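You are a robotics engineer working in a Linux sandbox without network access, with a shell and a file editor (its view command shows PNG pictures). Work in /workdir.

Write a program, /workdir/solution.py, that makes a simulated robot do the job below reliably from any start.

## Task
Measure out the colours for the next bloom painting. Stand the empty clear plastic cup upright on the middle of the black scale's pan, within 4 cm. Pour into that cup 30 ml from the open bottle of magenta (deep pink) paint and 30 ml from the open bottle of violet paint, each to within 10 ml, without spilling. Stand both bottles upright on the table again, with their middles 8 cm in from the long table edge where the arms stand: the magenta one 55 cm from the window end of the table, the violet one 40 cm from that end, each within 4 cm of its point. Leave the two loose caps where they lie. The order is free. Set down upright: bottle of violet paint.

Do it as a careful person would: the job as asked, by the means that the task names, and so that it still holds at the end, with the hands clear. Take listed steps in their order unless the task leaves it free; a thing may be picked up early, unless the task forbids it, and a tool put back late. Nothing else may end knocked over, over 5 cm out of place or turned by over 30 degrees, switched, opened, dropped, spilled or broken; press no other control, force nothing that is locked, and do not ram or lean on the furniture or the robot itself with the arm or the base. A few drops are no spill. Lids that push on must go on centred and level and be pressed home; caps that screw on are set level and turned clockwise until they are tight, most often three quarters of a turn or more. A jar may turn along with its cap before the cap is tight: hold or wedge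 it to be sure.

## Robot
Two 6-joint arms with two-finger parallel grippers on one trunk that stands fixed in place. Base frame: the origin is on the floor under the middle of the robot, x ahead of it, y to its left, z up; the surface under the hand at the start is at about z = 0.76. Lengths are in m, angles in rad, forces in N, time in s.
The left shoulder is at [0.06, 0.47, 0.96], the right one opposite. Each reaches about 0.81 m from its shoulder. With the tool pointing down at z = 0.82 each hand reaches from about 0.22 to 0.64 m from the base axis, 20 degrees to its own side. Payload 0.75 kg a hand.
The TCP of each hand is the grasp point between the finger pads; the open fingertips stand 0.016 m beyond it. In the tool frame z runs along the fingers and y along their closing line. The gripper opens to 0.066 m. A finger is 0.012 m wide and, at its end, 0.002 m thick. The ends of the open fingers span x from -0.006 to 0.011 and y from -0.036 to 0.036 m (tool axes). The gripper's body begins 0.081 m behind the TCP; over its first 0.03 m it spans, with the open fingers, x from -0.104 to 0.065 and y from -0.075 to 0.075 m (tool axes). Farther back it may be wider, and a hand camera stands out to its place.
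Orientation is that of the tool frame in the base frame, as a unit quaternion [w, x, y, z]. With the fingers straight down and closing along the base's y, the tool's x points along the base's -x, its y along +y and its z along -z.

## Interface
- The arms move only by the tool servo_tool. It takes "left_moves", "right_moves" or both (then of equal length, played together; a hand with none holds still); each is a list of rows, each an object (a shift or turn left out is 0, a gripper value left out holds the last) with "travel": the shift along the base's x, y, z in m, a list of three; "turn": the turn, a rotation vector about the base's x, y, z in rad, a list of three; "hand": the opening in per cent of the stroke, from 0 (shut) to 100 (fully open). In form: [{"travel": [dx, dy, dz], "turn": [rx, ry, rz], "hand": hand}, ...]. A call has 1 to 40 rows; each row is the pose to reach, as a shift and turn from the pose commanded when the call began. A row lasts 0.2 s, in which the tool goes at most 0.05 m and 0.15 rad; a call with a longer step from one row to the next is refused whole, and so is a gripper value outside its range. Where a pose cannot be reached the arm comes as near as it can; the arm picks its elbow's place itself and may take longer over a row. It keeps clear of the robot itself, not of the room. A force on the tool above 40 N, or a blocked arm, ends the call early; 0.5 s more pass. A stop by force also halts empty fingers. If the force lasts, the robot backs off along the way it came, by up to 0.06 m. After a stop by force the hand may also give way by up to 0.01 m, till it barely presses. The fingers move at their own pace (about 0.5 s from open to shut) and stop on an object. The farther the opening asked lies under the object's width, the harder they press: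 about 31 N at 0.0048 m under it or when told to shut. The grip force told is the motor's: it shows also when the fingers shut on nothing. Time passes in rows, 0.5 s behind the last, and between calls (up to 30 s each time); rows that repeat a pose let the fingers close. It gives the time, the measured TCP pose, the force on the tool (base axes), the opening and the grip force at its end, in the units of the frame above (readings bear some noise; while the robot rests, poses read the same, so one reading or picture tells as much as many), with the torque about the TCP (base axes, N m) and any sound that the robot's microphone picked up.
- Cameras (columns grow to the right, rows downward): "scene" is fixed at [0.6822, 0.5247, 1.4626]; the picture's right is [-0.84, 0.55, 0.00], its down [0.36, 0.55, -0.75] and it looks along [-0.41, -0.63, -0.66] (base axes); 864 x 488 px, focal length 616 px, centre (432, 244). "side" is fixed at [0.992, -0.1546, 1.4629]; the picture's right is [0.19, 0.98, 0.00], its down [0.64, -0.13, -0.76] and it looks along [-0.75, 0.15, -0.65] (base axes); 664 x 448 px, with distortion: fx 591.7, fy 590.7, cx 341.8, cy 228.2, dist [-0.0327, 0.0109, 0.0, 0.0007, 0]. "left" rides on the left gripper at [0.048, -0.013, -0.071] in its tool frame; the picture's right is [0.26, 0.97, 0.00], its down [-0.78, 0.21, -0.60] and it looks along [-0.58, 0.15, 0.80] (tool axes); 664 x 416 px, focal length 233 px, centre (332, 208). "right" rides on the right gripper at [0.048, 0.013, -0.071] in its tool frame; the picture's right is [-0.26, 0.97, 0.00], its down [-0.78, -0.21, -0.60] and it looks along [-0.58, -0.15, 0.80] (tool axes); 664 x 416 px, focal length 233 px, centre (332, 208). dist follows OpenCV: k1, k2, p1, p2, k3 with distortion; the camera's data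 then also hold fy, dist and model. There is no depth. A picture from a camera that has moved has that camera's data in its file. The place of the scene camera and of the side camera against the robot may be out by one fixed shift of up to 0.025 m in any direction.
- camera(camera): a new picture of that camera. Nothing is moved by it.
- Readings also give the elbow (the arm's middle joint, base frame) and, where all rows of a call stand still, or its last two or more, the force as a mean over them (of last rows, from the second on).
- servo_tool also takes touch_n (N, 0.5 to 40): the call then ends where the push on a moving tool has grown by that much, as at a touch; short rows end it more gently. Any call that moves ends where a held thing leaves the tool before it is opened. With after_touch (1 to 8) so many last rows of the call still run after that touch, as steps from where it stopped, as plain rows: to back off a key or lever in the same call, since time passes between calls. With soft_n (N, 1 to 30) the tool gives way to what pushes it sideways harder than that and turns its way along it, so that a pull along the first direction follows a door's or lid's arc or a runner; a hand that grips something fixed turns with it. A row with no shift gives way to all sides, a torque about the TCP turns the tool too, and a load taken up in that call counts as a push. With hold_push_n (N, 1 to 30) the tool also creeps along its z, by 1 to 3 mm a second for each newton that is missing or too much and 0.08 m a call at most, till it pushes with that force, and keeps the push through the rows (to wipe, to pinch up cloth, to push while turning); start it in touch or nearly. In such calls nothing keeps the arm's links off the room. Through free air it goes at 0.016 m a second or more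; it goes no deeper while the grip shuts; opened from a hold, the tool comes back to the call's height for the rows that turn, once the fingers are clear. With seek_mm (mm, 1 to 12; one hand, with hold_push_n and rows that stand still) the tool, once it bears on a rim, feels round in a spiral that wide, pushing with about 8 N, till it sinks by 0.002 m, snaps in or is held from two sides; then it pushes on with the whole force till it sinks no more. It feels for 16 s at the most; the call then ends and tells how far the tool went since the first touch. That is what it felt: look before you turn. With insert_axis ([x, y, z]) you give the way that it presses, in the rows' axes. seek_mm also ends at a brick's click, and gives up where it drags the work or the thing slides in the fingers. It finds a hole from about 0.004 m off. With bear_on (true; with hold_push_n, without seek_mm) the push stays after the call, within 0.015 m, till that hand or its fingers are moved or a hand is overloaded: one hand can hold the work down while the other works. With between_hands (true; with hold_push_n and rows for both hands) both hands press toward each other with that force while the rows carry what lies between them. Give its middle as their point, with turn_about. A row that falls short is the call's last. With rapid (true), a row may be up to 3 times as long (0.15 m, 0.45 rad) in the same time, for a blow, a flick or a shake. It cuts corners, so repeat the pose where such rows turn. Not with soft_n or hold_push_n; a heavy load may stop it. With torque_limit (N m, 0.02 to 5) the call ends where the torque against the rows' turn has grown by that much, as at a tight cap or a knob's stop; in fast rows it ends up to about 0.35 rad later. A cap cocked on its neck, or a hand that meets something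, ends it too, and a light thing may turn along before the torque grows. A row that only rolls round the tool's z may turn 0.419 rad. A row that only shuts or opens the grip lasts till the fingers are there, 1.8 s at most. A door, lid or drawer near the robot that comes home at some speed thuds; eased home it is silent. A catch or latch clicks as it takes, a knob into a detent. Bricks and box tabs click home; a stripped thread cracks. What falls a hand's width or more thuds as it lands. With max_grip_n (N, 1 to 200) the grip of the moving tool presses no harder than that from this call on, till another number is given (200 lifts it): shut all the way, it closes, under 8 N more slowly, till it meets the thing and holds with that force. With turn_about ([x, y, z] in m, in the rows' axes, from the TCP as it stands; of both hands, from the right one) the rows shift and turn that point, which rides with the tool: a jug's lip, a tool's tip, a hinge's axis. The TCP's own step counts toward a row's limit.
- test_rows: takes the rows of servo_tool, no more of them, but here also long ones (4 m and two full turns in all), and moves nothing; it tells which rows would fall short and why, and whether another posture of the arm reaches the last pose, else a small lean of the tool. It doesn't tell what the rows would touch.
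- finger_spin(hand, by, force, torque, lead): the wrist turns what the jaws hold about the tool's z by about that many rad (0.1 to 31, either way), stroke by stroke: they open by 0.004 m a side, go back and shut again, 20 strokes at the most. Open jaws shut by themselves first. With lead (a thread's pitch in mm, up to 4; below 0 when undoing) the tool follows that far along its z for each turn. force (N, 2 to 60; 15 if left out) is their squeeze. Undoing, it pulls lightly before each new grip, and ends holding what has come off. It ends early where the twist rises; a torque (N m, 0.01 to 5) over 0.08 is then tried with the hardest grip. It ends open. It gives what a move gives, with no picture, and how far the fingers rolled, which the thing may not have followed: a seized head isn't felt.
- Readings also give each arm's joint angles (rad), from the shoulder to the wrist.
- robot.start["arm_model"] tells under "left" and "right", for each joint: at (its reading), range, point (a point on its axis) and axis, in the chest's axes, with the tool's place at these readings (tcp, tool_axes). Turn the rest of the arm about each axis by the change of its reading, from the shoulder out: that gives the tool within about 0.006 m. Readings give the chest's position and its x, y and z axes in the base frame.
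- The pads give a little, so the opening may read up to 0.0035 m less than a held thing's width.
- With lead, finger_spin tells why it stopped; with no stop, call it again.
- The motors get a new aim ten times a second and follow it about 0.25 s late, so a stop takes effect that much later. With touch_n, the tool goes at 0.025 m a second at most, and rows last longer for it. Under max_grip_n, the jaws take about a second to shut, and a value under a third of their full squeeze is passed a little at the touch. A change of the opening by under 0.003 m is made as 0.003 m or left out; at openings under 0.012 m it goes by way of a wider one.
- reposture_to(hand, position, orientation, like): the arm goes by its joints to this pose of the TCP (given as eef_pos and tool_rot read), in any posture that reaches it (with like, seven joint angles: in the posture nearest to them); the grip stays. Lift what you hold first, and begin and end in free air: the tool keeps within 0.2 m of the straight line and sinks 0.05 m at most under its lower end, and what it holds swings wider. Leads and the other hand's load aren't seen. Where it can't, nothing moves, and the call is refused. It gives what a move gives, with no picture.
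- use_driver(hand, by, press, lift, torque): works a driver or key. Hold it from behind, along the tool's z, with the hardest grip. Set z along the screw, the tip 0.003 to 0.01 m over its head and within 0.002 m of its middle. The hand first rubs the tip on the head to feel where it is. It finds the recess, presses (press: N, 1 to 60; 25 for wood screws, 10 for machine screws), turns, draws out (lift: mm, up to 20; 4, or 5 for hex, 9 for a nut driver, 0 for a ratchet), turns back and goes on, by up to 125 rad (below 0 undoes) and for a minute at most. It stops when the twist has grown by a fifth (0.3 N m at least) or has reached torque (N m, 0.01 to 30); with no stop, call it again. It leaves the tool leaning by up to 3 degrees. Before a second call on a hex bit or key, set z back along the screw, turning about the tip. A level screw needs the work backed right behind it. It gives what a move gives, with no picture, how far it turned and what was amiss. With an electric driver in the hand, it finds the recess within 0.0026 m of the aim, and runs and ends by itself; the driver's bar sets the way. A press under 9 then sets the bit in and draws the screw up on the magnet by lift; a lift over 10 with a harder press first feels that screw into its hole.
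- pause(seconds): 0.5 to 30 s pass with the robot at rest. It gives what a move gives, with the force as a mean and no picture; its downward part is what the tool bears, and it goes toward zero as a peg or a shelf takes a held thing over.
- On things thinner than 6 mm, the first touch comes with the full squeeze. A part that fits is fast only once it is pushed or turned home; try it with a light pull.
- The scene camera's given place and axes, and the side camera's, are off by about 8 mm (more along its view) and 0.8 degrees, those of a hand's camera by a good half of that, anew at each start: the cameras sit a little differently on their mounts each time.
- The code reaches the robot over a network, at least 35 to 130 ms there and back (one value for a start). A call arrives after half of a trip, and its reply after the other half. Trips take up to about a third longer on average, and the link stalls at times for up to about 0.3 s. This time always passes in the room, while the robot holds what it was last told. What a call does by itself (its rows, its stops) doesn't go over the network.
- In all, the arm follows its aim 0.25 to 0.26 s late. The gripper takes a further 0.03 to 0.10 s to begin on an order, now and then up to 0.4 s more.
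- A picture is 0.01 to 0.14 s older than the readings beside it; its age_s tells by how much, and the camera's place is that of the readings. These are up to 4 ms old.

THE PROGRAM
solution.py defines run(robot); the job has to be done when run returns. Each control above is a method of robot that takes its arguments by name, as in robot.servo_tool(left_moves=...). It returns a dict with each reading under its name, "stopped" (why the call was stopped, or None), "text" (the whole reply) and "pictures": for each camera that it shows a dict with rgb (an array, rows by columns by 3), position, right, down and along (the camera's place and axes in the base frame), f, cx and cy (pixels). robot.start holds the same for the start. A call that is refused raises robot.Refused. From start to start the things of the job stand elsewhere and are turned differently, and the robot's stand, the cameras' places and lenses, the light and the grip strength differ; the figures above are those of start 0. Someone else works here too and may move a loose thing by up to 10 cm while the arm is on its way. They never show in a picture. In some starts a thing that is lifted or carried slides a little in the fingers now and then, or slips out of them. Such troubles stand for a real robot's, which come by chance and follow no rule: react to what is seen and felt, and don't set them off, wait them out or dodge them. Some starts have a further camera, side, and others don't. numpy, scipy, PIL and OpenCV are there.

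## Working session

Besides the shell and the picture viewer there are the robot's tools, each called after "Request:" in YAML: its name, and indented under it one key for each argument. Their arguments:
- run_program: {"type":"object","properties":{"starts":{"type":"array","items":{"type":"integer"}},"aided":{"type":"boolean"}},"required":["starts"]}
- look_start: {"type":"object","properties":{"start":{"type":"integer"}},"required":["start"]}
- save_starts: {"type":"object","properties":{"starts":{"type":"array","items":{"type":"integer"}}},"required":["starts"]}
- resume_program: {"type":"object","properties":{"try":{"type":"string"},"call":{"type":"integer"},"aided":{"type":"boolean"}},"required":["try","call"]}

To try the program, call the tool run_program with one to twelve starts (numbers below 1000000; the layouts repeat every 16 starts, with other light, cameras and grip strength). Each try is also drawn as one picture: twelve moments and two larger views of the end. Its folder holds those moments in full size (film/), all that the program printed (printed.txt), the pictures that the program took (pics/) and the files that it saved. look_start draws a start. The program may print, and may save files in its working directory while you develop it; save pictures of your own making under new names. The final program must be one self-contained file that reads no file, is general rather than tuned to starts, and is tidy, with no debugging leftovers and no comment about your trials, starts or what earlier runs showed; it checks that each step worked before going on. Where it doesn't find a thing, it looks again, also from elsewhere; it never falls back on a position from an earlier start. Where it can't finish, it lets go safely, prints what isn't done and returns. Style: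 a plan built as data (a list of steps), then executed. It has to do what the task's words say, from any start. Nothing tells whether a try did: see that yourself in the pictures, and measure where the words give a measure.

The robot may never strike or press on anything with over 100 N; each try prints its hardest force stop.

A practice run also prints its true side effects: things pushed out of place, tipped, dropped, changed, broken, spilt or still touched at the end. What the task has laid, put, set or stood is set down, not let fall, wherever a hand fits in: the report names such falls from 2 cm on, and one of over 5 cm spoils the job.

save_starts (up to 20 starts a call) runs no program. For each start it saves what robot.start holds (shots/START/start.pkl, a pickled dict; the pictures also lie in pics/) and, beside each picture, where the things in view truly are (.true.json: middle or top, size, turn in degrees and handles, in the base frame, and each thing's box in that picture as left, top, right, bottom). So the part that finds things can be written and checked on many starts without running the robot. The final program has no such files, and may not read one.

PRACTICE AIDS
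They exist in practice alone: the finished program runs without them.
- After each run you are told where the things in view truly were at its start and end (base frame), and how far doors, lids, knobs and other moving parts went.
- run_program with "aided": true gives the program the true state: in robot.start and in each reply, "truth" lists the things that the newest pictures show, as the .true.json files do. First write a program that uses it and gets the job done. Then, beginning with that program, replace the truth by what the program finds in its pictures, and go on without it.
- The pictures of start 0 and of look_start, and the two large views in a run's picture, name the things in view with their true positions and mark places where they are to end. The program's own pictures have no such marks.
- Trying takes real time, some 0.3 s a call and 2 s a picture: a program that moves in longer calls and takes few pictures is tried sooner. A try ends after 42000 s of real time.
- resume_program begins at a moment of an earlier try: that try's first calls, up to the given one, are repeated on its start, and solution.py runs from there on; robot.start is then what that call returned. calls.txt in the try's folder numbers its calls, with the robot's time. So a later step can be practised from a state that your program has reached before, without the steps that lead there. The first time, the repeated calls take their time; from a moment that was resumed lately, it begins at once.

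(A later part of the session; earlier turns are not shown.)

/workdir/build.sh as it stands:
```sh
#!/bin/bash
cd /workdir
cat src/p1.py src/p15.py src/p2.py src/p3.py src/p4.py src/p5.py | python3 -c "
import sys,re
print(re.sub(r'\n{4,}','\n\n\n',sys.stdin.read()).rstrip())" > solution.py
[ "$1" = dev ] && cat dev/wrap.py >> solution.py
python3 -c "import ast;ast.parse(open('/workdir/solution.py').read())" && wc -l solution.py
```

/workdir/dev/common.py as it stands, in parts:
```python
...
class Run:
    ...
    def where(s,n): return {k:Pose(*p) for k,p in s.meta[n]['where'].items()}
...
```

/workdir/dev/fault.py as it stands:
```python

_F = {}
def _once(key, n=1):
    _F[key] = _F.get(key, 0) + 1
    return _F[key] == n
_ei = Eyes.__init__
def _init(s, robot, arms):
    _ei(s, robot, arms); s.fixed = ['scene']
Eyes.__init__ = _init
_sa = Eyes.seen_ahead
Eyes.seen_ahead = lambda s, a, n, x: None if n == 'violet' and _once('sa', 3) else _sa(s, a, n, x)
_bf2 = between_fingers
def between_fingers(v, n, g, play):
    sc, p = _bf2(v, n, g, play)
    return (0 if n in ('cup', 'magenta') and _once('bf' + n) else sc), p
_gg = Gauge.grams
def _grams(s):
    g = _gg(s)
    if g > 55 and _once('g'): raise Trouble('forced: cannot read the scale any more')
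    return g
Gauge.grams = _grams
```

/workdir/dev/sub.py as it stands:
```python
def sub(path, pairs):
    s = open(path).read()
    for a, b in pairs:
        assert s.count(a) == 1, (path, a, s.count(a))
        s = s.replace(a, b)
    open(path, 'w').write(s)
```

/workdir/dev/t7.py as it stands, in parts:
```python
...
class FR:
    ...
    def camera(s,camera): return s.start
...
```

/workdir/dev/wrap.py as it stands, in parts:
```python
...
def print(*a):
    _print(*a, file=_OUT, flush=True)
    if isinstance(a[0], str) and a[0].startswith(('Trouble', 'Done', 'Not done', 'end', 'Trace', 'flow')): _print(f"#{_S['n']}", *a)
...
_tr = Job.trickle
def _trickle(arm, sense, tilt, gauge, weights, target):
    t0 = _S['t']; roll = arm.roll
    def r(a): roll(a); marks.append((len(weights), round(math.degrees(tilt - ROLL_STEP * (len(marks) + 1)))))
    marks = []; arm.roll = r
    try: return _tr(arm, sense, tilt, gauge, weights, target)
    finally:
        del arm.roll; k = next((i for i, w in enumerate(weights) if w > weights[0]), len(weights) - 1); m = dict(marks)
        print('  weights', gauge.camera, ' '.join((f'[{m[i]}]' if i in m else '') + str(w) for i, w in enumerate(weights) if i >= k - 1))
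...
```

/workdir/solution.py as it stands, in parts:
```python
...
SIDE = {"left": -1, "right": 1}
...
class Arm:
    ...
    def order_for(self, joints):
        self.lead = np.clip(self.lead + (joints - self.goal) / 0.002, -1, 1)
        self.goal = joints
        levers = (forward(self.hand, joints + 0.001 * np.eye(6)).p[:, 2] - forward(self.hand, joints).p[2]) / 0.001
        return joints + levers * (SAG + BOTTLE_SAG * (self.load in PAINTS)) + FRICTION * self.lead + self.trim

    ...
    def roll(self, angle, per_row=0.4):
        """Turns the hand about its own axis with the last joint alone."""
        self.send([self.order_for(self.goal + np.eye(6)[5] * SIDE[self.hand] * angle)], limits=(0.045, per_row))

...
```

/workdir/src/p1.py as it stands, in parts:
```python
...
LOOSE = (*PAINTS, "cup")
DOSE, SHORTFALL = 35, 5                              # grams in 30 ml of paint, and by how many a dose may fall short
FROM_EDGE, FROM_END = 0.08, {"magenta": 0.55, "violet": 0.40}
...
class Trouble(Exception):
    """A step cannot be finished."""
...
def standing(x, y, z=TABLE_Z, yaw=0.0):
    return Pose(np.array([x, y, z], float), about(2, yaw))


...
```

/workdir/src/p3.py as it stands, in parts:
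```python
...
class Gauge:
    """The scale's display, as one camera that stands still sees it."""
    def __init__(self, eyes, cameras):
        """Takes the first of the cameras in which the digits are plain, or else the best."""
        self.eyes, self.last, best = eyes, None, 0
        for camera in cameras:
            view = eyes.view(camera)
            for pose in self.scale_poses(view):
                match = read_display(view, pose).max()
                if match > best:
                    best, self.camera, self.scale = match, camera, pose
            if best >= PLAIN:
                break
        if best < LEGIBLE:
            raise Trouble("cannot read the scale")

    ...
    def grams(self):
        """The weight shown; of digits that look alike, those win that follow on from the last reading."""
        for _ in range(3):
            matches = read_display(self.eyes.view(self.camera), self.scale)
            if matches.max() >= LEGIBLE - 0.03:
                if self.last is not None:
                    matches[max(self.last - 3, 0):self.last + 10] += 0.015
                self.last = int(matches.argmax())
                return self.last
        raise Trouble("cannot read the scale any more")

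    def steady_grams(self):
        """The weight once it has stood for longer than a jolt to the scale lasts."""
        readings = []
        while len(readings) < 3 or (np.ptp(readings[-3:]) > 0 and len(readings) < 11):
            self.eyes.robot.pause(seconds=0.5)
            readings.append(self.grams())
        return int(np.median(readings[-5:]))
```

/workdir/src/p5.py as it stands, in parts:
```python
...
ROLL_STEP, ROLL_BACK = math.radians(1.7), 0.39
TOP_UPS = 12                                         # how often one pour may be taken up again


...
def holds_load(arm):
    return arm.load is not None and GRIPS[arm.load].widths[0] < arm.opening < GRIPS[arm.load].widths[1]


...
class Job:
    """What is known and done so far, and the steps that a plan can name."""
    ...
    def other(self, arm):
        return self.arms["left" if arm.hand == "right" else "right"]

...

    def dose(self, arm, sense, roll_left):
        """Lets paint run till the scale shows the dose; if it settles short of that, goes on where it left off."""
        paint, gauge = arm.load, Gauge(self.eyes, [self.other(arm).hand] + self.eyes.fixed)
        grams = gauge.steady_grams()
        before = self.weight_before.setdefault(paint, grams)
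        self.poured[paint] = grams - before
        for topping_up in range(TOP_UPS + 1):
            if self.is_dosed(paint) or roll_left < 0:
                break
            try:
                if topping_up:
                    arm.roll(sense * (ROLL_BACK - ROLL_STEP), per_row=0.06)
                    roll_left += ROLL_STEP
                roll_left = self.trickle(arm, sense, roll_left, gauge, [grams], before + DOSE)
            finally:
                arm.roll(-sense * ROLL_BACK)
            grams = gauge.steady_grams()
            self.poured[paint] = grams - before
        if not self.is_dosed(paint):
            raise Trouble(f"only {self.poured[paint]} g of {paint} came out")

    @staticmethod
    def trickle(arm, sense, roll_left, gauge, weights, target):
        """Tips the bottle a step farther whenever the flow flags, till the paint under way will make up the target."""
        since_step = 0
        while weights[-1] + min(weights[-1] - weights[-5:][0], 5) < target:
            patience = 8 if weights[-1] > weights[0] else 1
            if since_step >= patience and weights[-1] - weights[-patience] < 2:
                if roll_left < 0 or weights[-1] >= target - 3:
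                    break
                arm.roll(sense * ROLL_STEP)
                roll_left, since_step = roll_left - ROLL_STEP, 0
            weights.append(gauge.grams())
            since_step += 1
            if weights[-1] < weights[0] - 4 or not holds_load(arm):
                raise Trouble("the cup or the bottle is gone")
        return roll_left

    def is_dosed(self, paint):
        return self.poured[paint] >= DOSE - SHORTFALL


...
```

View /workdir/runs/030_start212/film.png

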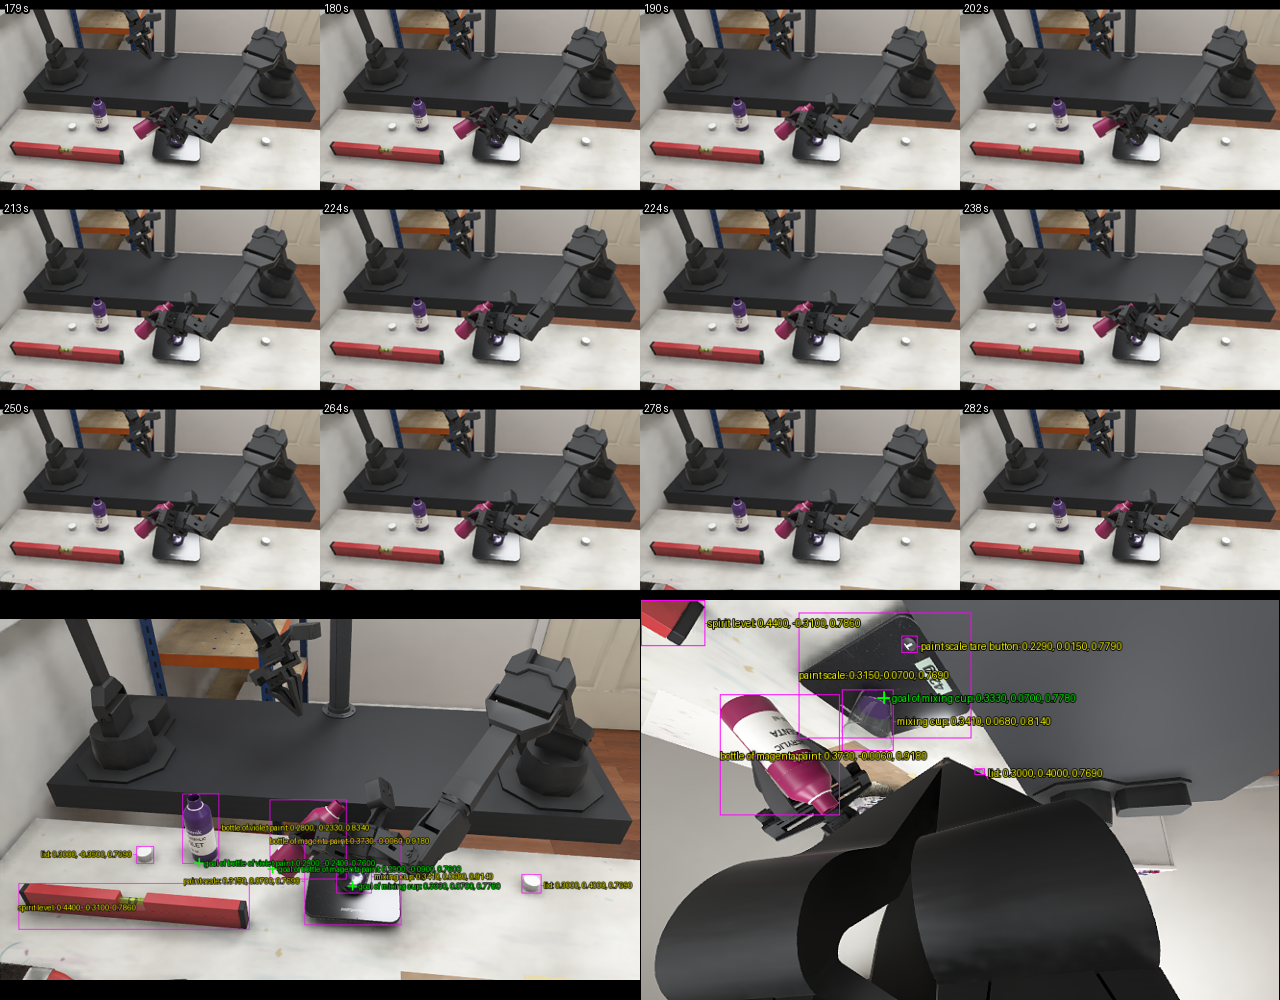

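```bash
cd /workdir; grep -h "weights" runs/025_*/dev.txt runs/021_*/dev.txt | python3 -c "
import sys,re
for l in sys.stdin:
    t=l.split()[2:]
    out=[];seg=[]
    for x in t:
        m=re.match(r'(\[-?\d+\])?(\d+)',x)
        if m[1] and seg: out.append(seg); seg=[]
        seg.append(int(m[2]))
    out.append(seg)
    print(' | '.join(f'{s[0]}..{s[-1]}({len(s)})' for s in out))
"; grep -h "weights" runs/025_start12[0-2]/dev.txt | cut -c1-420
```

```text
7..7(1) | 11..29(44) | 31..37(20) | 41..41(1)
44..44(1) | 46..64(40) | 67..75(29) | 77..77(1)
7..7(1) | 16..39(45)
42..42(1) | 44..49(20) | 52..62(33) | 65..75(26)
7..7(1) | 17..40(48)
42..42(1) | 48..64(39) | 68..75(19)
7..7(1) | 10..23(35) | 26..37(33) | 40..40(1)
43..43(1) | 57..75(20)
7..7(1) | 23..40(21)
42..42(1) | 56..77(34)
7..7(1) | 13..40(46)
41..41(1) | 45..59(37) | 62..71(29) | 74..74(1)
7..7(1) | 18..40(34)
42..42(1) | 43..70(50) | 73..74(2)
7..7(1) | 12..28(40) | 31..40(25)
41..41(1) | 42..47(20) | 50..53(13) | 57..71(41) | 74..74(1)
7..7(1) | 18..40(36)
42..42(1) | 45..57(32) | 61..68(27) | 71..73(4)
7..7(1) | 11..37(46) | 40..40(1)
42..42(1) | 44..55(34) | 57..68(36) | 70..75(10)
7..7(1) | 11..30(49) | 33..40(17)
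42..42(1) | 45..54(31) | 57..69(35) | 72..73(4)
7..7(1) | 10..23(35) | 27..37(33) | 41..41(1)
44..44(1) | 51..71(50) | 75..75(1)
7..7(1) | 10..34(50) | 36..40(9)
41..41(1) | 43..69(48) | 71..74(8)
7..7(1) | 11..40(40)
7..7(1) | 8..20(38) | 22..30(28) | 32..40(19)
41..41(1) | 44..56(36) | 58..70(35) | 72..73(2)
7..7(1) | 10..31(51) | 33..40(20)
41..41(1) | 44..73(26)
7..7(1) | 13..36(47) | 38..39(2)
42..42(1) | 47..69(52) | 71..73(4)
7..7(1) | 16..39(24)
40..40(1) | 43..80(36)
61..61(1) | 81..81(1)
61..61(1) | 84..84(1)
8..8(1) | 9..24(36) | 26..37(31) | 39..40(2)
41..41(1) | 45..64(41) | 66..74(19)
7..7(1) | 8..37(51) | 39..40(3)
40..40(1) | 53..75(26)
7..7(1) | 11..36(54) | 38..39(4)
40..40(1) | 52..72(18)
7..7(1) | 23..40(22)
43..43(1) | 47..56(29) | 59..70(35) | 73..74(3)
7..7(1) | 9..21(39) | 23..35(37) | 38..40(7)
41..41(1) | 44..57(34) | 60..71(34) | 73..74(2)
7..7(1) | 8..16(28) | 19..20(8) | 25..39(38)
41..41(1) | 46..63(39) | 68..74(14)
  weights left [22]7 [20]11 11 12 13 14 14 15 16 16 17 17 18 18 19 20 20 21 21 22 22 22 23 23 24 24 24 25 25 25 26 26 26 26 27 27 27 28 28 28 28 29 29 29 29 [18]31 31 32 32 32 33 33 34 34 34 35 35 36 36 36 37 37 37 37 37 [17]41
  weights right [27]44 [26]46 47 48 49 50 50 51 51 52 53 53 54 54 55 55 56 56 57 57 58 58 59 59 59 60 60 61 61 61 62 62 62 63 63 63 63 64 64 64 64 [24]67 67 67 68 68 68 69 69 70 70 70 70 71 71 71 72 72 72 72 73 73 74 74 74 74 75 75 75 75 [22]77
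  weights left [21]7 [19]16 17 18 19 20 21 22 22 23 24 25 26 26 27 27 28 28 29 30 30 31 31 32 32 32 33 33 34 34 35 35 36 36 37 37 37 37 38 38 38 39 39 39 39 39
  weights right [26]42 [24]44 44 45 45 45 46 46 46 47 47 47 47 48 48 48 49 49 49 49 49 [22]52 53 53 54 54 54 55 55 55 56 56 57 57 57 57 58 58 58 59 59 59 59 60 60 60 61 61 61 61 62 62 62 62 [21]65 66 66 67 67 68 68 68 69 69 70 70 70 71 71 71 72 72 72 73 73 73 74 74 74 75
  weights left [23]7 [21]17 18 19 19 20 21 22 23 24 25 25 26 26 27 27 28 28 29 30 30 31 31 31 32 32 33 33 34 34 35 35 35 36 36 37 37 37 37 38 38 39 39 39 39 40 40 40 40
  weights right [25]42 [23]48 48 49 49 50 51 51 52 52 53 53 53 54 54 55 55 56 56 56 57 57 58 59 60 60 60 61 61 62 62 62 63 63 63 63 64 64 64 64 [21]68 68 69 69 70 70 70 71 71 72 72 72 73 73 73 74 74 74 75
```

```bash
cd /workdir && python3 - <<'E'
exec(open('dev/sub.py').read())
s=open('src/p5.py').read()
a=s.index('    def dose(self'); b=s.index('    def is_dosed')
s=s[:a]+'''    def dose(self, arm, sense, roll_left):
        """Lets paint run till the scale shows the dose; if it settles short of that, goes on where it left off."""
        paint, gauge = arm.load, Gauge(self.eyes, [self.other(arm).hand] + self.eyes.fixed)
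        grams = gauge.steady_grams()
        gauge.tare = self.weight_before.setdefault(paint, grams)
        self.poured[paint], onward = grams - gauge.tare, 0
        while not self.is_dosed(paint):
            if roll_left < 0:
                raise Trouble(f"only {self.poured[paint]} g of {paint} came out")
            try:
                arm.roll(sense * onward, per_row=0.06)
                roll_left = self.trickle(arm, sense, roll_left, gauge, [self.poured[paint]])
            finally:
                arm.roll(-sense * ROLL_BACK)
            earlier, self.poured[paint] = self.poured[paint], gauge.steady_grams()
            step = ROLL_STEP if self.poured[paint] < earlier + 2 else 0
            onward, roll_left = ROLL_BACK + step, roll_left - step

    @staticmethod
    def trickle(arm, sense, roll_left, gauge, weights):
        """Tips the bottle a step farther whenever the flow flags, till the paint under way will make up the dose."""
        since_step = 0
        while weights[-1] + min(weights[-1] - weights[-5:][0], 5) < DOSE:
            patience = 8 if weights[-1] > 0 else 1
            if since_step >= patience and weights[-1] - weights[-patience] < 2:
                if roll_left < 0 or weights[-1] >= DOSE - 3:
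                    break
                arm.roll(sense * ROLL_STEP)
                roll_left, since_step = roll_left - ROLL_STEP, 0
            if not holds_load(arm):
                raise Trouble(f"the {arm.load} is not held")
            weights.append(gauge.grams())
            since_step += 1
        return roll_left

'''+s[b:]
open('src/p5.py','w').write(s)
sub('src/p5.py',[('TOP_UPS = 12                                         # how often one pour may be taken up again\n','')])
sub('src/p1.py',[('DOSE, SHORTFALL = 35, 5 ','DOSE, SHORTFALL = 35, 7 ')])
sub('src/p3.py',[('self.eyes, self.last, best = eyes, None, 0','self.eyes, self.last, self.tare, best = eyes, None, 0, 0'),
('''"""The weight shown; of digits that look alike, those win that follow on from the last reading."""''',
 '''"""The weight shown, less the tare; of digits that look alike, those win that follow on from the last."""'''),
('''                return self.last
''','''                if self.last < self.tare - 4:
                    raise Trouble("the cup is no longer on the scale")
                return self.last - self.tare
''')])
sub('dev/wrap.py',[('def _trickle(arm, sense, tilt, gauge, weights, target):','def _trickle(arm, sense, tilt, gauge, weights):'),('_tr(arm, sense, tilt, gauge, weights, target)','_tr(arm, sense, tilt, gauge, weights)')])
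E
cat > dev/probe212.py <<'E'

def _run(robot):
    start = dict(robot.pause(seconds=0.5)); start['pictures'] = {}
    for c in ['scene', *SIDE]: start['pictures'].update(robot.camera(camera=c)['pictures'])
    robot.start = start; job = Job(robot)
    job.where['scale'] = standing(0.315, 0.07)
    a = job.arms['left']; a.load = 'magenta'
    a.order = a.order_for(a.joints)
    try: job.dose(a, 1, math.radians(42))
    except Trouble as t: print('Trouble', t)
    print('Done', job.poured)
E
./build.sh dev; cat dev/probe212.py >> solution.py; awk 'length>120' src/*; grep -n "trickle\|steady" dev/fault.py
```

```text
1629 solution.py
```

Request:
resume_program:
  try: "027_start212"
  call: 281

```text
start 212: the program ran to its end; ended at 271 s after 203 calls; force stops 0; side effects: magenta bottle tipped; magenta bottle is still touched; picture: runs/031_start212/film.png
truly, at the start (base frame, m): mixing cup middle [0.438, 0.212, 0.796], turned 96.0 degrees; paint scale pan top [0.333, 0.07, 0.778], turned -90.0 degrees; bottle of magenta paint middle [0.352, 0.333, 0.834], turned -67.0 degrees; front of the table top [0.34, -0.17, 0.76], turned -90.0 degrees; bottle of violet paint middle [0.367, -0.23, 0.834], turned 59.0 degrees; paint scale middle [0.315, 0.07, 0.769], turned -90.0 degrees; paint scale tare button middle [0.229, 0.015, 0.779], slid to -0.0 (shut 0.0, open 0.002); spirit level middle [0.44, -0.31, 0.786], turned -90.0 degrees; lid middle [0.3, 0.4, 0.769], turned -90.0 degrees; lid middle [0.3, -0.35, 0.769], turned -90.0 degrees; sponge middle [0.61, -0.21, 0.776]
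truly, at the end (base frame, m): mixing cup middle [0.341, 0.068, 0.814], turned 76.0 degrees; paint scale pan top [0.333, 0.07, 0.778], turned -90.0 degrees; bottle of magenta paint middle [0.373, -0.006, 0.918], turned -143.0 degrees; front of the table top [0.34, -0.17, 0.76], turned -90.0 degrees; bottle of violet paint middle [0.28, -0.233, 0.834], turned 65.0 degrees; paint scale middle [0.315, 0.07, 0.769], turned -90.0 degrees; paint scale tare button middle [0.229, 0.015, 0.779], slid to -0.0 (shut 0.0, open 0.002); spirit level middle [0.44, -0.31, 0.786], turned -90.0 degrees; sponge middle [0.61, -0.21, 0.776]; lid middle [0.3, -0.35, 0.769], turned -90.0 degrees; dial middle [0.73, -0.18, 0.808], turned to 0.0 degrees (shut 0.0, open 355.0); timer middle [0.73, -0.18, 0.777], turned -90.0 degrees; lid middle [0.3, 0.4, 0.769], turned -90.0 degrees
truly, parts that move: paint scale tare button slides from 0 (shut) to 2 (open) mm: -0 at the start, -0 to -0 on the way, -0 at the end; dial turns from 0 (shut) to 355 (open) degrees: 0 at the start, 0 to 0 on the way, 0 at the end
#203 Done {'violet': 0, 'magenta': 34}
#203 end #203 t=271 cpu=4
```

```bash
cd /workdir && cat runs/031_start212/dev.txt | cut -c1-330
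```

```text
  #11 steady 42 (0.9696661233901978, 0.9175041913986206)
  weights right [35]0 [34]35
  #30 steady 0 (0.9660423994064331, 0.913275957107544)
  weights right 0 36
  #41 steady 0 (0.9651178121566772, 0.9134446382522583)
  weights right 0 36
  #50 steady 0 (0.9627455472946167, 0.9116295576095581)
  weights right 0 36
  #59 steady 0 (0.9626682996749878, 0.9125088453292847)
  weights right 0 36
  #68 steady 0 (0.9618380069732666, 0.9121137857437134)
  weights right 0 36
  #77 steady 0 (0.9628698229789734, 0.9142105579376221)
  weights right 0 36
  #86 steady 0 (0.9602457284927368, 0.913237452507019)
  weights right 0 36
  #97 steady 0 (0.9576853513717651, 0.9174178242683411)
  weights right 0 36
  #108 steady 0 (0.9583260416984558, 0.9169793128967285)
  weights right 0 36
  #117 steady 1 (0.9642184972763062, 0.9078004360198975)
  weights right 1 [15]6 6 7 7 8 8 8 9 9 10 10 11 11 11 12 12 13 13 13 14 14 14 15 15 15 16 16 16 17 17 17 17 18 18 18 19 19 19 20 20 20 20 21 21 21 21 [13]23 24 24 24 24 25 25 25 26 26 26 27 27 27 27 28 28 28 28 [11]31 32
  #203 steady 34 (0.9524918794631958, 0.9246175289154053)
Done {'violet': 0, 'magenta': 34}
end #203 t=271 cpu=4
```

```bash
cd /workdir && ./build.sh && python3 dev/lint.py; awk 'length>120' solution.py; md5sum solution.py; cat src/p2.py
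```

```text
1550 solution.py
unused local rings angles
unused local between_fingers view
unused local between_fingers gap
unused local cells pose
unused local searches yaw
unused local agreed self
unused local agreed centre
unused local near guess
unused local near radius
unused local expect_load views
unused local locate closer
unused local send base
unused local follow at
unused local room without
unused local stances room
unused local stances opening
unused globals {'run', 'LABEL_TOP'}
Trouble unused methods []
View unused methods []
Eyes unused methods []
Gauge unused methods []
Arm unused methods []
Job unused methods ['pick', 'place', 'pour']
stored only set()
4132ad08e727b6183c7389c13bdc6a99  solution.py
# ------------------------------------------------------------------- vision


class View:
    """One picture as a pinhole camera, with the layers in which outlines are sought."""

    def __init__(self, name, picture):
        self.name = name
        self.blockers = np.zeros((0, 4))             # spheres that stand in the way
        self.tool, self.opening = None, 0.0          # of the hand that carries the camera, if any
        self.covers = []                             # that hand's fingers, as polygons in the picture
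        axes = np.column_stack([picture[k] for k in ("right", "down", "along")])
        self.pose = Pose(np.array(picture["position"], float), Rotation.from_matrix(axes).as_matrix())
        self.focal = np.array([picture["f"], picture.get("fy") or picture["f"]], float)
        self.centre = np.array([picture["cx"], picture["cy"]], float) - 0.5
        rgb = np.ascontiguousarray(picture["rgb"])
        if picture.get("dist") is not None:
            K = np.array([[self.focal[0], 0, self.centre[0]], [0, self.focal[1], self.centre[1]], [0, 0, 1]])
            distortion = np.array(picture["dist"], float)
            maps = cv2.initUndistortRectifyMap(K, distortion, None, K, rgb.shape[1::-1], cv2.CV_32FC1)
            rgb = cv2.remap(rgb, *maps, cv2.INTER_LINEAR, borderMode=cv2.BORDER_REPLICATE)
        self.rgb, self.size, self._layers = rgb, np.array(rgb.shape[1::-1]), {}

    def white(self):
        """The colour of the table and walls in this picture."""
        px = self.rgb[::4, ::4].reshape(-1, 3).astype(np.float32) + 1
        high, low = px.max(1), px.min(1)
        pale = px[(low > 0.7 * high) & (high < 252)]
        pale = pale if len(pale) > 50 else px
        level = pale.sum(1)
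        return np.median(pale[level >= np.percentile(level, 80)], axis=0)

    def layer(self, name):
        if name not in self._layers:
            r, g, b = cv2.split(self.rgb.astype(np.float32) / self.white())
            if name == "grey":
                image = (r + g + b) / 3
            elif name == "pale":
                image = np.maximum(np.minimum(np.minimum(r, g), b) - 0.4, 0)
            else:
                hue = np.degrees(np.arctan2(cv2.blur(b - g, (3, 3)), cv2.blur(r - g, (3, 3))))
                image = np.maximum(b - g, 0) * np.interp(hue, PAINT_HUES[name], [0, 1, 1, 0]).astype(np.float32)
            self._layers[name] = image
        return self._layers[name]

    def project(self, points):
        c = (points - self.pose.p) @ self.pose.R
        return c[..., :2] / np.maximum(c[..., 2:], 1e-3) * self.focal + self.centre

    def shows(self, pixels, border=3):
        return ((pixels >= border) & (pixels <= self.size - 1 - border)).all(-1)

    def sample(self, layer, pixels):
        flat = np.clip(pixels, -1, 2000).astype(np.float32).reshape(-1, pixels.shape[-2], 2)
        values = cv2.remap(self.layer(layer), flat, None, cv2.INTER_LINEAR, borderMode=cv2.BORDER_REPLICATE)
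        return values.reshape(pixels.shape[:-1])

    def hidden(self, points):
        """Which points lie behind the robot's plate, an arm or the camera's own fingers."""
        eye = self.pose.p
        share = (PLATFORM_TOP - eye[2]) / np.minimum(points[:, 2] - eye[2], -1e-6)
        behind = (share > 0) & (share < 1) & (eye[0] + share * (points[:, 0] - eye[0]) < PLATFORM_FRONT + 0.02)
        for polygon in self.covers:
            past_pads = np.abs((points - self.tool.p) @ self.tool.R[:, 1]) > self.opening / 2 + 0.004
            behind |= (depth_inside(polygon, self.project(points)) > 0) & (past_pads | (self.opening < 0.03))
        return behind | (sight_gaps(eye, points, self.blockers) < 0)


def convex_outline(pixels):
    return pixels[cv2.convexHull(pixels.astype(np.float32), returnPoints=False)[:, 0]]


def depth_inside(polygon, pixels):
    """How far the pixels lie inside a convex polygon; negative outside."""
    normals = unit(np.roll(polygon, -1, axis=0) - polygon)[:, ::-1] * [1, -1]
    return ((polygon * normals).sum(1) - pixels @ normals.T).min(-1)


def sight_gaps(eye, points, spheres):
    """By how much the lines of sight from one eye or many to the points miss the spheres."""
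    rays, to_centres = points - eye[..., None, :], spheres[:, :3] - eye[..., None, :]
    along = unit(rays) @ np.swapaxes(to_centres, -1, -2)
    miss = np.sqrt(np.maximum((to_centres ** 2).sum(-1)[..., None, :] - along ** 2, 0)) - spheres[:, 3]
    between = (along > 0) & (along < np.linalg.norm(rays, axis=-1)[..., None])
    return np.where(between, miss, 1.0).min(-1, initial=1.0)


CELL = 0.04                                          # the side of the squares in which the table is searched
SLIDE_COSTS = (0, 0.012, 0.02), (0, 0.05, 0.14)      # a slide, and the gain in score that tells it from mere glare
PAINT_HUES = {"magenta": (7, 14, 38, 46), "violet": (38, 48, 84, 96)}   # degrees in the (R - G, B - G) plane

# A part is a convex body or, if open, a line with its inside on the left. Its outline shows in one layer:
# sign 1 where the inside is higher there, -1 where it is lower; contrast is a plain step. Sign 0 is for
# clear plastic, which dims a pale ground, though never to black, and greys a dark one.
Part = namedtuple("Part", "points layer sign contrast count closed", defaults=(True,))
Outline = namedtuple("Outline", "part points normals")
Sighting = namedtuple("Sighting", "view name pose points pixels normals score")


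def rings(profile):
    angles = np.linspace(0, 2 * math.pi, 36, endpoint=False)
    return np.array([[r * math.cos(a), r * math.sin(a), z] for r, z in profile for a in angles])


def slab(length, width, corner, heights, centre=(0, 0)):
    arc = rings([(corner, z) for z in heights])
    reach = np.array([length / 2 - corner, width / 2 - corner, 0])
    return arc + np.where(arc >= 0, reach, -reach) + [centre[0], centre[1], 0]


def bottle_shape(colour, foot=((0.0235, 0), (BOTTLE_RADIUS, 0.003))):
    body = rings([*foot, (BOTTLE_RADIUS, 0.112), (0.0225, 0.1185), (0.0135, 0.128)])
    neck = rings([(0.012, 0.128), (0.012, BOTTLE_HEIGHT)])
    return [Part(body, colour, 1, 0.07, 56), Part(neck, colour, 1, 0.07, 20)]


SHAPES = {
    "magenta": bottle_shape("magenta"),
    "violet": bottle_shape("violet"),
    "cup": [Part(rings([(CUP_FOOT, 0), (CUP_RIM, CUP_HEIGHT)]), "grey", 0, 0.07, 64)],
    "scale": [Part(slab(*SCALE_SIZE[:2], 0.02, (0.004, SCALE_SIZE[2])), "grey", -1, 0.2, 48),
              Part(slab(*DISPLAY_SIZE, 0.0001, DISPLAY[2:], DISPLAY[:2]), "grey", 1, 0.15, 24)],
    "edge": [Part(np.array([[0, y, 0], [0, y + 0.2, 0]]), "pale", 1, 0.15, 10, False)
             for y in np.arange(-0.5, 0.4, 0.2)],
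}
TOPS = {"cup": SHAPES["cup"], **{paint: bottle_shape(paint, [(BOTTLE_RADIUS, LABEL_TOP)]) for paint in PAINTS}}


def fingertip_shape(hand, opening):
    """The silhouettes of both fingertips in the hand's own camera."""
    parts = []
    for side in (-1, 1):
        outer = [0.0035, 0.0127, -0.022] if side == SIDE[hand] else [0.003, 0.0152, -0.022]
        front, back = np.array([0.0088, opening / 2 - 0.0007, 0.016]), np.array([-0.0021, opening / 2, 0.016])
        line = np.array([front + outer, front, back, back + [-0.0065, 0, -0.035]]) * [1, side, 1]
        parts.append(Part(line[::-side], "grey", -1, 0.15, 36, False))
    return parts


def outlines(view, parts, pose):
    """Evenly spread points on the silhouette of each part, with their outward normals in the picture."""
    found, hulls = [], []
    for part in parts:
        world = placed(pose, part.points)
        if ((world - view.pose.p) @ view.pose.R[:, 2]).min() < 0.015:
            continue
        pixels = view.project(world)
        order = np.arange(len(pixels))
        if part.closed:
            order = cv2.convexHull(pixels.astype(np.float32), returnPoints=False)[:, 0]
            order = np.append(order, order[0])
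        steps = np.diff(pixels[order], axis=0)
        run = np.concatenate([[0], np.cumsum(np.linalg.norm(steps, axis=1) + 1e-9)])
        at = np.interp((np.arange(part.count) + 0.5) / part.count * run[-1], run, np.arange(len(run)))
        i = at.astype(int)
        points = part.points[order[i]] + (at - i)[:, None] * (part.points[order[i + 1]] - part.points[order[i]])
        found.append(Outline(part, points, unit(steps[i])[:, ::-1] * [1, -1]))
        hulls.append(pixels[order[:-1]])
    visible = []
    for own, (part, points, normals) in enumerate(found):
        world = placed(pose, points)
        keep = ~view.hidden(world)
        for other, hull in enumerate(hulls):
            if other != own and part.closed and found[other].part.sign == part.sign:
                keep &= depth_inside(hull, view.project(world)) < -1
        if keep.any():
            visible.append(Outline(part, points[keep], normals[keep]))
    return visible


def step_strength(part, inside, outside):
    step = (inside - outside) / part.contrast
    if part.sign:
        return step * part.sign
    step = np.where(outside > 0.55, -step, np.where(outside < 0.25, step, np.abs(step)))
    return step * np.clip((inside / np.maximum(outside, 0.01) - 0.35) / 0.1, 0, 1)


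def outline_scores(view, parts, pose, shifts, gap=2.0):
    """How much of the outline shows (0 to 1) when the thing is shifted by each of the shifts."""
    total, count = np.zeros(len(shifts)), np.zeros(len(shifts))
    for part, points, normals in outlines(view, parts, pose):
        pixels = view.project(placed(pose, points) + shifts[:, None])
        seen = view.shows(pixels)
        tangents = normals[:, ::-1] * [1, -1]
        inside, outside, before, after = (view.sample(part.layer, pixels + gap * way)
                                          for way in (-normals, normals, tangents, -tangents))
        if part.layer in PAINTS:
            inside, outside, before, after = np.minimum([inside, outside, before, after], 1.3 * part.contrast)
        crossing = np.maximum(np.abs(before - after) / part.contrast - 0.6, 0)
        strength = step_strength(part, inside, outside) - 0.5 * crossing
        total += (np.clip(strength, -0.5, 1) * seen).sum(1)
        count += seen.sum(1)
    return total / np.maximum(count, 0.6 * sum(part.count for part in parts))


def edge_matches(view, parts, pose, reach):
    """For the outline's points, the nearest clear edge within reach pixels: points, pixels and normals."""
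    matches = [(np.zeros((0, 3)), np.zeros((0, 2)), np.zeros((0, 2)))]
    offsets = np.arange(-reach - 2, reach + 2.1, 0.5)
    for part, points, normals in outlines(view, parts, pose):
        pixels = view.project(placed(pose, points))
        line = pixels[:, None] + offsets[:, None] * normals[:, None]
        tangents = (normals[:, ::-1] * [1, -1])[:, None]
        profile = sum(view.sample(part.layer, line + k * tangents) for k in (-1, 0, 1)) / 3
        profile = gaussian_filter1d(profile, 1.2, axis=1)
        strength = step_strength(part, profile[:, :-6], profile[:, 6:])
        middle = strength[:, 1:-1]
        peaks = (middle >= strength[:, :-2]) & (middle > strength[:, 2:]) & (middle > 0.4)
        merit = peaks * np.sqrt(np.clip(middle, 0, 4)) * np.exp(-0.5 * (offsets[4:-4] / reach) ** 2)
        best, rows = merit.argmax(1), np.arange(len(points))
        before, top, after = (strength[rows, best + k] for k in range(3))
        offset = offsets[best + 4] + 0.25 * (before - after) / np.minimum(before - 2 * top + after, -1e-6)
        edges = pixels + offset[:, None] * normals
        good = (merit.max(1) > 0) & view.shows(edges) & view.shows(pixels)
        matches.append((points[good], edges[good], normals[good]))
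    return [np.concatenate(column) for column in zip(*matches)]


def doubt(xy=0.0, z=0.0, tilt=0.0, yaw=0.0):
    """Standard deviations of a pose (turn, then shift); tilt and yaw are in degrees."""
    return np.maximum([math.radians(tilt), math.radians(tilt), math.radians(yaw), xy, xy, z], 1e-6)


def adjust(sightings, things, cameras=None, rounds=6, start=None):
    """Poses of things and cameras that best explain the sightings.

    things maps names and cameras maps views to (expected pose, doubt); other views count as exact."""
    priors = {**things, **(cameras or {})}
    poses = {key: pose for key, (pose, _) in priors.items()}
    poses.update(start or {})
    slot = {key: slice(6 * k, 6 * k + 6) for k, key in enumerate(priors)}
    sigma = np.concatenate([spread for _, spread in priors.values()])
    for k in range(rounds):
        H = np.eye(len(sigma))
        g = np.concatenate([np.concatenate([turn_vector(poses[key].R @ pose.R.T), poses[key].p - pose.p])
                            for key, (pose, _) in priors.items()]) / sigma
        for s in sightings:
            thing, camera = poses[s.name], poses.get(s.view, s.view.pose)
            world = placed(thing, s.points)
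            c = (world - camera.p) @ camera.R
            depth = np.maximum(c[:, 2:], 1e-3)
            error = ((c[:, :2] / depth * s.view.focal + s.view.centre - s.pixels) * s.normals).sum(1)
            pull = s.normals * s.view.focal / depth
            pull = np.column_stack([pull, -(pull * c[:, :2] / depth).sum(1)]) @ camera.R.T
            J = np.zeros((len(world), len(sigma)))
            J[:, slot[s.name]] = np.hstack([np.cross(world - thing.p, pull), pull])
            if s.view in slot:
                J[:, slot[s.view]] = -np.hstack([np.cross(world - camera.p, pull), pull])
            J *= sigma
            weight = 0.5 / (1 + (error / (1.2 * 1.6 ** max(rounds - 3 - k, 0))) ** 2)
            H += J.T @ (J * weight[:, None])
            g += J.T @ (error * weight)
        change = -np.linalg.solve(H, g) * sigma
        for key, part in slot.items():
            poses[key] = Pose(poses[key].p + change[part][3:], turn(change[part][:3]) @ poses[key].R)
    return poses


def fit(view, name, pose, spread, reaches=(7, 4, 2.5), parts=None):
    """Settles a thing's outline on the edges in one picture."""
    parts = parts or SHAPES[name]
    prior = {name: (pose, spread)}
    for reach in reaches:
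        sighting = Sighting(view, name, pose, *edge_matches(view, parts, pose, reach), 0.0)
        pose = adjust([sighting], prior, rounds=4, start={name: pose})[name]
    points, pixels, normals = edge_matches(view, parts, pose, 2)
    score = float(outline_scores(view, parts, pose, np.zeros((1, 3)), 1.5)[0])
    return Sighting(view, name, pose, points, pixels, normals, score)


def grid(*ticks):
    return np.stack(np.meshgrid(*ticks, indexing="ij"), axis=-1).reshape(-1, len(ticks))


def ticks(half, step):
    count = int(half / step + 0.5)
    return step * np.arange(-count, count + 1)


def best_fits(view, name, hits, spread, keep, parts=None):
    """Fits the best few of the hits (score, pose) and gives the sightings, best first."""
    found = []
    for score, pose in sorted(hits, key=lambda hit: -hit[0])[:keep]:
        if score > 0.12:
            reach = np.clip(0.007 * view.focal[0] / np.linalg.norm(pose.p - view.pose.p), 5, 12)
            found.append(fit(view, name, pose, spread, (reach, 0.6 * reach, 2.5), parts))
    return sorted(found, key=lambda sighting: -sighting.score)


def search(view, name, guesses, spread):
    """Sightings of a thing that stands within half a cell of any of the guesses."""
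    hits = []
    for pose in guesses:
        if any(view.shows(view.project(placed(pose, part.points)), -20).any() for part in SHAPES[name]):
            pixel = np.linalg.norm(pose.p - view.pose.p) / view.focal[0]
            step = ticks(CELL / 2, float(np.clip(3 * pixel, 0.002, 0.004)))
            shifts = grid(step, step, [0])
            scores = outline_scores(view, SHAPES[name], pose, shifts)
            hits.append((scores.max(), shifted(pose, shifts[scores.argmax()])))
    return best_fits(view, name, hits, spread, keep=6)


def track(view, name, guess, radius, spread, parts=None):
    """Sightings of a thing that is within radius of the guess in any direction."""
    parts = parts or SHAPES[name]
    ray = placed(guess, parts[0].points).mean(0) - view.pose.p
    across = unit(np.cross(view.pose.R[:, 1], ray))
    pixel = np.linalg.norm(ray) / view.focal[0]
    step = ticks(radius, max(2.5 * pixel, radius / 12))
    sideways = grid(step, step) @ np.array([across, np.cross(unit(ray), across)])
    hits = [(1.0, guess)]
    for depth in ticks(radius, 0.07 * np.linalg.norm(ray)):
        shifts = sideways + depth * unit(ray)
        scores = outline_scores(view, parts, guess, shifts, 0.8 * (step[1] - step[0]) / pixel)
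        hits.append((scores.max(), shifted(guess, shifts[scores.argmax()])))
    return best_fits(view, name, hits, spread, keep=3, parts=parts)


def between_fingers(view, name, grasp, play):
    """The score and the pose in the tool's frame of a thing that slides and swivels on the pads, with play across."""
    sinking, sideways, gap = (0.058, 0.004, 5) if name in PAINTS else (0.014, 0.012, 2.5)
    axis, across = grasp.R[:, 2], np.array([0.0, 1.0, 0.0])
    steps = grid(np.arange(-sinking, 0.015, 0.002), ticks(play, 0.002), ticks(sideways, 0.002))
    shifts, swivels = steps @ np.array([axis, across, np.cross(axis, across)]), np.radians(ticks(16, 4))
    poses = [chain(view.tool, swivelled(grasp, swivel)) for swivel in swivels]
    scores = np.array([outline_scores(view, TOPS[name], pose, shifts @ view.tool.R.T, gap) for pose in poses])
    merits = scores - np.interp(np.linalg.norm(shifts, axis=1), *SLIDE_COSTS) - 0.4 * np.abs(swivels)[:, None]
    weights = np.exp((merits - merits.max()) / 0.015)
    weights /= weights.sum()
    return scores.flat[merits.argmax()], shifted(swivelled(grasp, weights.sum(1) @ swivels), weights.sum(0) @ shifts)


def cells(pose, radius):
    step = ticks(radius, CELL)
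    return [shifted(pose, shift) for shift in grid(step, step, [0]) if np.linalg.norm(shift) <= radius + CELL / 2]


def end_lines(view, edge, places):
    """How clearly a dark line runs across the table at each of the places along its edge."""
    points = placed(edge, grid(np.linspace(0.015, 0.15, 12), places, [0]))
    pixels = view.project(points)
    seen = view.shows(pixels) & ~view.hidden(points) & ((points - view.pose.p) @ view.pose.R[:, 2] > 0)
    grey = np.where(seen, view.sample("grey", pixels), np.nan).reshape(12, -1)
    grey = gaussian_filter1d(grey, 1, axis=1)
    valley = np.minimum(np.roll(grey, 7, axis=1), np.roll(grey, -7, axis=1)) - grey
    return np.median(np.nan_to_num(valley), axis=0)


FONT = """
 ++###+  |   +++   |  +###+  |  +###+  |    +++  | ++++++  |  +###+  |+######+ |  +###+  |  +##+   |         |
 +#####+ | +###+   | ###+##+ | ###+##+ |    ###  | ######+ | +#####+ |++++++## | ###+##+ | ###+##+ |         |
+##  +#+ |+#+##+   | ##   ## |+##   ## |   ####  | ##      | ##   ++ |     +#+ |+##   ## |+##   ## |         |
+#+   ## |   +#+   |      ## |      ## |  +#+##  |+#+      | #+      |     ##  |+#+   ## |+#+   ## | +###++#+|
+#+   ##+|   +#+   |     +## |     ##+ |  #+ ##  |+##+##+  |+#+ ++   |    ##+  | ##+ ##+ |+#+   ##+| ##+ +###|
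##+   ##+|   +#+   |    +##+ |   ###+  | ##  ##  |+######+ |+######+ |    ##   | +#####  | ##  +##+| ##   +##|
##+   ##+|   +#+   |   +##+  |   +###+ |+#   ##  | +    ## |+##   ## |   ##+   | ##+ +#+ | +######+|+##    ##|
+#+   ##+|   +#+   |  +##    |      ## |##   ##+ |      ## |+#+   ##+|   ##    |+#+   ## |   ++ ## |+##    ##|
+##   ## |   +#+   | +##     |++    ##+|########+|      ## | ##   ## |  +#+    |##+   ##+|      ## | ##   +##|
 ##++##+ |   +#+   | ##+     |+##  +## |     ##+ |+#+  +## | ##+  ## |  ##+    |+#+   ## | #+  +#+ | ##+  +##|
 +#####+ |+####### |+#######+| ######+ |     ##  | ######  | +#####+ |  ##+    | ######+ | +####+  | +###+###|
  ++++   | +++++++ |++++++++ |  +++++  |     ++  |  ++++   |   ++++  |  ++     |  +++++  |  ++++   |      +##|
"""
FONT_DOT, FONT_TOP = 0.00131, 0.0098                 # a dot's size; the text's top, from the display's middle


@lru_cache
def display_texts():
    """The display's look for each weight in grams at several blurs, as vectors to correlate with."""
    dots = np.array([[max(" +#".find(c), 0) / 2 for c in line] for line in FONT.strip("\n").split("\n")], np.float32)
    glyphs = [np.kron(dots[:, k:k + 9], np.ones((2, 2))) for k in range(0, dots.shape[1], 10)]
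    texts = []
    for grams in range(150):
        text = np.hstack([glyphs[int(digit)] for digit in str(grams)] + [np.zeros((24, 10)), glyphs[10]])
        text = np.pad(text, ((0, 0), ((84 - text.shape[1]) // 2,) * 2))
        texts.append([cv2.GaussianBlur(text, (0, 0), blur, borderType=cv2.BORDER_CONSTANT).ravel()
                      for blur in (1.2, 2, 3)])
    return unit(np.array(texts) - np.mean(texts, axis=-1, keepdims=True)).astype(np.float32)


def read_display(view, scale):
    """How well each whole number of grams matches the display (-1 to 1)."""
    scale = fit(view, "scale", scale, doubt(0.004, 0.003, 1, 1), (4, 2), SHAPES["scale"][1:]).pose
    rows, columns = FONT_TOP - (np.arange(30) - 2.5) * FONT_DOT / 2, (44.5 - np.arange(90)) * FONT_DOT / 2
    patch = view.sample("grey", view.project(placed(scale, DISPLAY + grid(rows, columns, [0])))).reshape(30, 90)
    ink = 1 - patch / np.maximum(cv2.blur(cv2.dilate(patch, np.ones((11, 11))), (9, 9)), 0.05)
    windows = sliding_window_view(ink, (24, 84)).reshape(-1, 24 * 84)
    return (display_texts() @ unit(windows - windows.mean(1, keepdims=True)).T).max(axis=(1, 2))
```

Request:
run_program:
  starts: [308]

```text
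start 308: the program ran to its end; ended at 272 s after 405 calls; force stops 0; side effects: none; picture: runs/032_start308/film.png
truly, at the start (base frame, m): mixing cup middle [0.438, 0.212, 0.796], turned 96.0 degrees; paint scale pan top [0.333, 0.07, 0.778], turned -90.0 degrees; bottle of magenta paint middle [0.352, 0.333, 0.834], turned -67.0 degrees; front of the table top [0.34, -0.17, 0.76], turned -90.0 degrees; bottle of violet paint middle [0.367, -0.23, 0.834], turned 59.0 degrees; paint scale tare button middle [0.229, 0.015, 0.779], slid to -0.0 (shut 0.0, open 0.002); paint scale middle [0.315, 0.07, 0.769], turned -90.0 degrees; spirit level middle [0.44, -0.31, 0.786], turned -90.0 degrees; lid middle [0.3, -0.35, 0.769], turned -90.0 degrees; lid middle [0.3, 0.4, 0.769], turned -90.0 degrees
truly, at the end (base frame, m): mixing cup middle [0.334, 0.073, 0.814], turned 68.0 degrees; paint scale pan top [0.333, 0.07, 0.778], turned -90.0 degrees; bottle of magenta paint middle [0.286, -0.092, 0.834], turned -105.0 degrees; front of the table top [0.34, -0.17, 0.76], turned -90.0 degrees; bottle of violet paint middle [0.287, -0.237, 0.834], turned 72.0 degrees; paint scale middle [0.315, 0.07, 0.769], turned -90.0 degrees; lid middle [0.3, -0.35, 0.769], turned -90.0 degrees; spirit level middle [0.44, -0.31, 0.786], turned -90.0 degrees; lid middle [0.3, 0.4, 0.769], turned -90.0 degrees; paint scale tare button middle [0.229, 0.015, 0.779], slid to -0.0 (shut 0.0, open 0.002)
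truly, parts that move: paint scale tare button slides from 0 (shut) to 2 (open) mm: -0 at the start, -0 to -0 on the way, -0 at the end; paint tray turns from 0 (shut) to 360 (open) degrees: 0 at the start, 0 to 0 on the way, 0 at the end; medium pump slides from 0 (shut) to 13 (open) mm: -0 at the start, -0 to -0 on the way, -0 at the end; dial turns from 0 (shut) to 355 (open) degrees: 0 at the start, 0 to 0 on the way, 0 at the end; spray cleaner trigger turns from 0 (shut) to 20 (open) degrees: -0 at the start, -0 to -0 on the way, -0 at the end; gas knob of the torch turns from 0 (shut) to 90 (open) degrees: 0 at the start, 0 to 0 on the way, 0 at the end; igniter of the torch slides from 0 (shut) to 4 (open) mm: -0 at the start, -0 to -0 on the way, -0 at the end
Done: 34 g of violet, 34 g of magenta in the cup.
```

```bash
cd /workdir && md5sum solution.py && cp solution.py dev/solution_032.py; ls runs | tail -2
```

```text
4132ad08e727b6183c7389c13bdc6a99  solution.py
031_start212
032_start308
```

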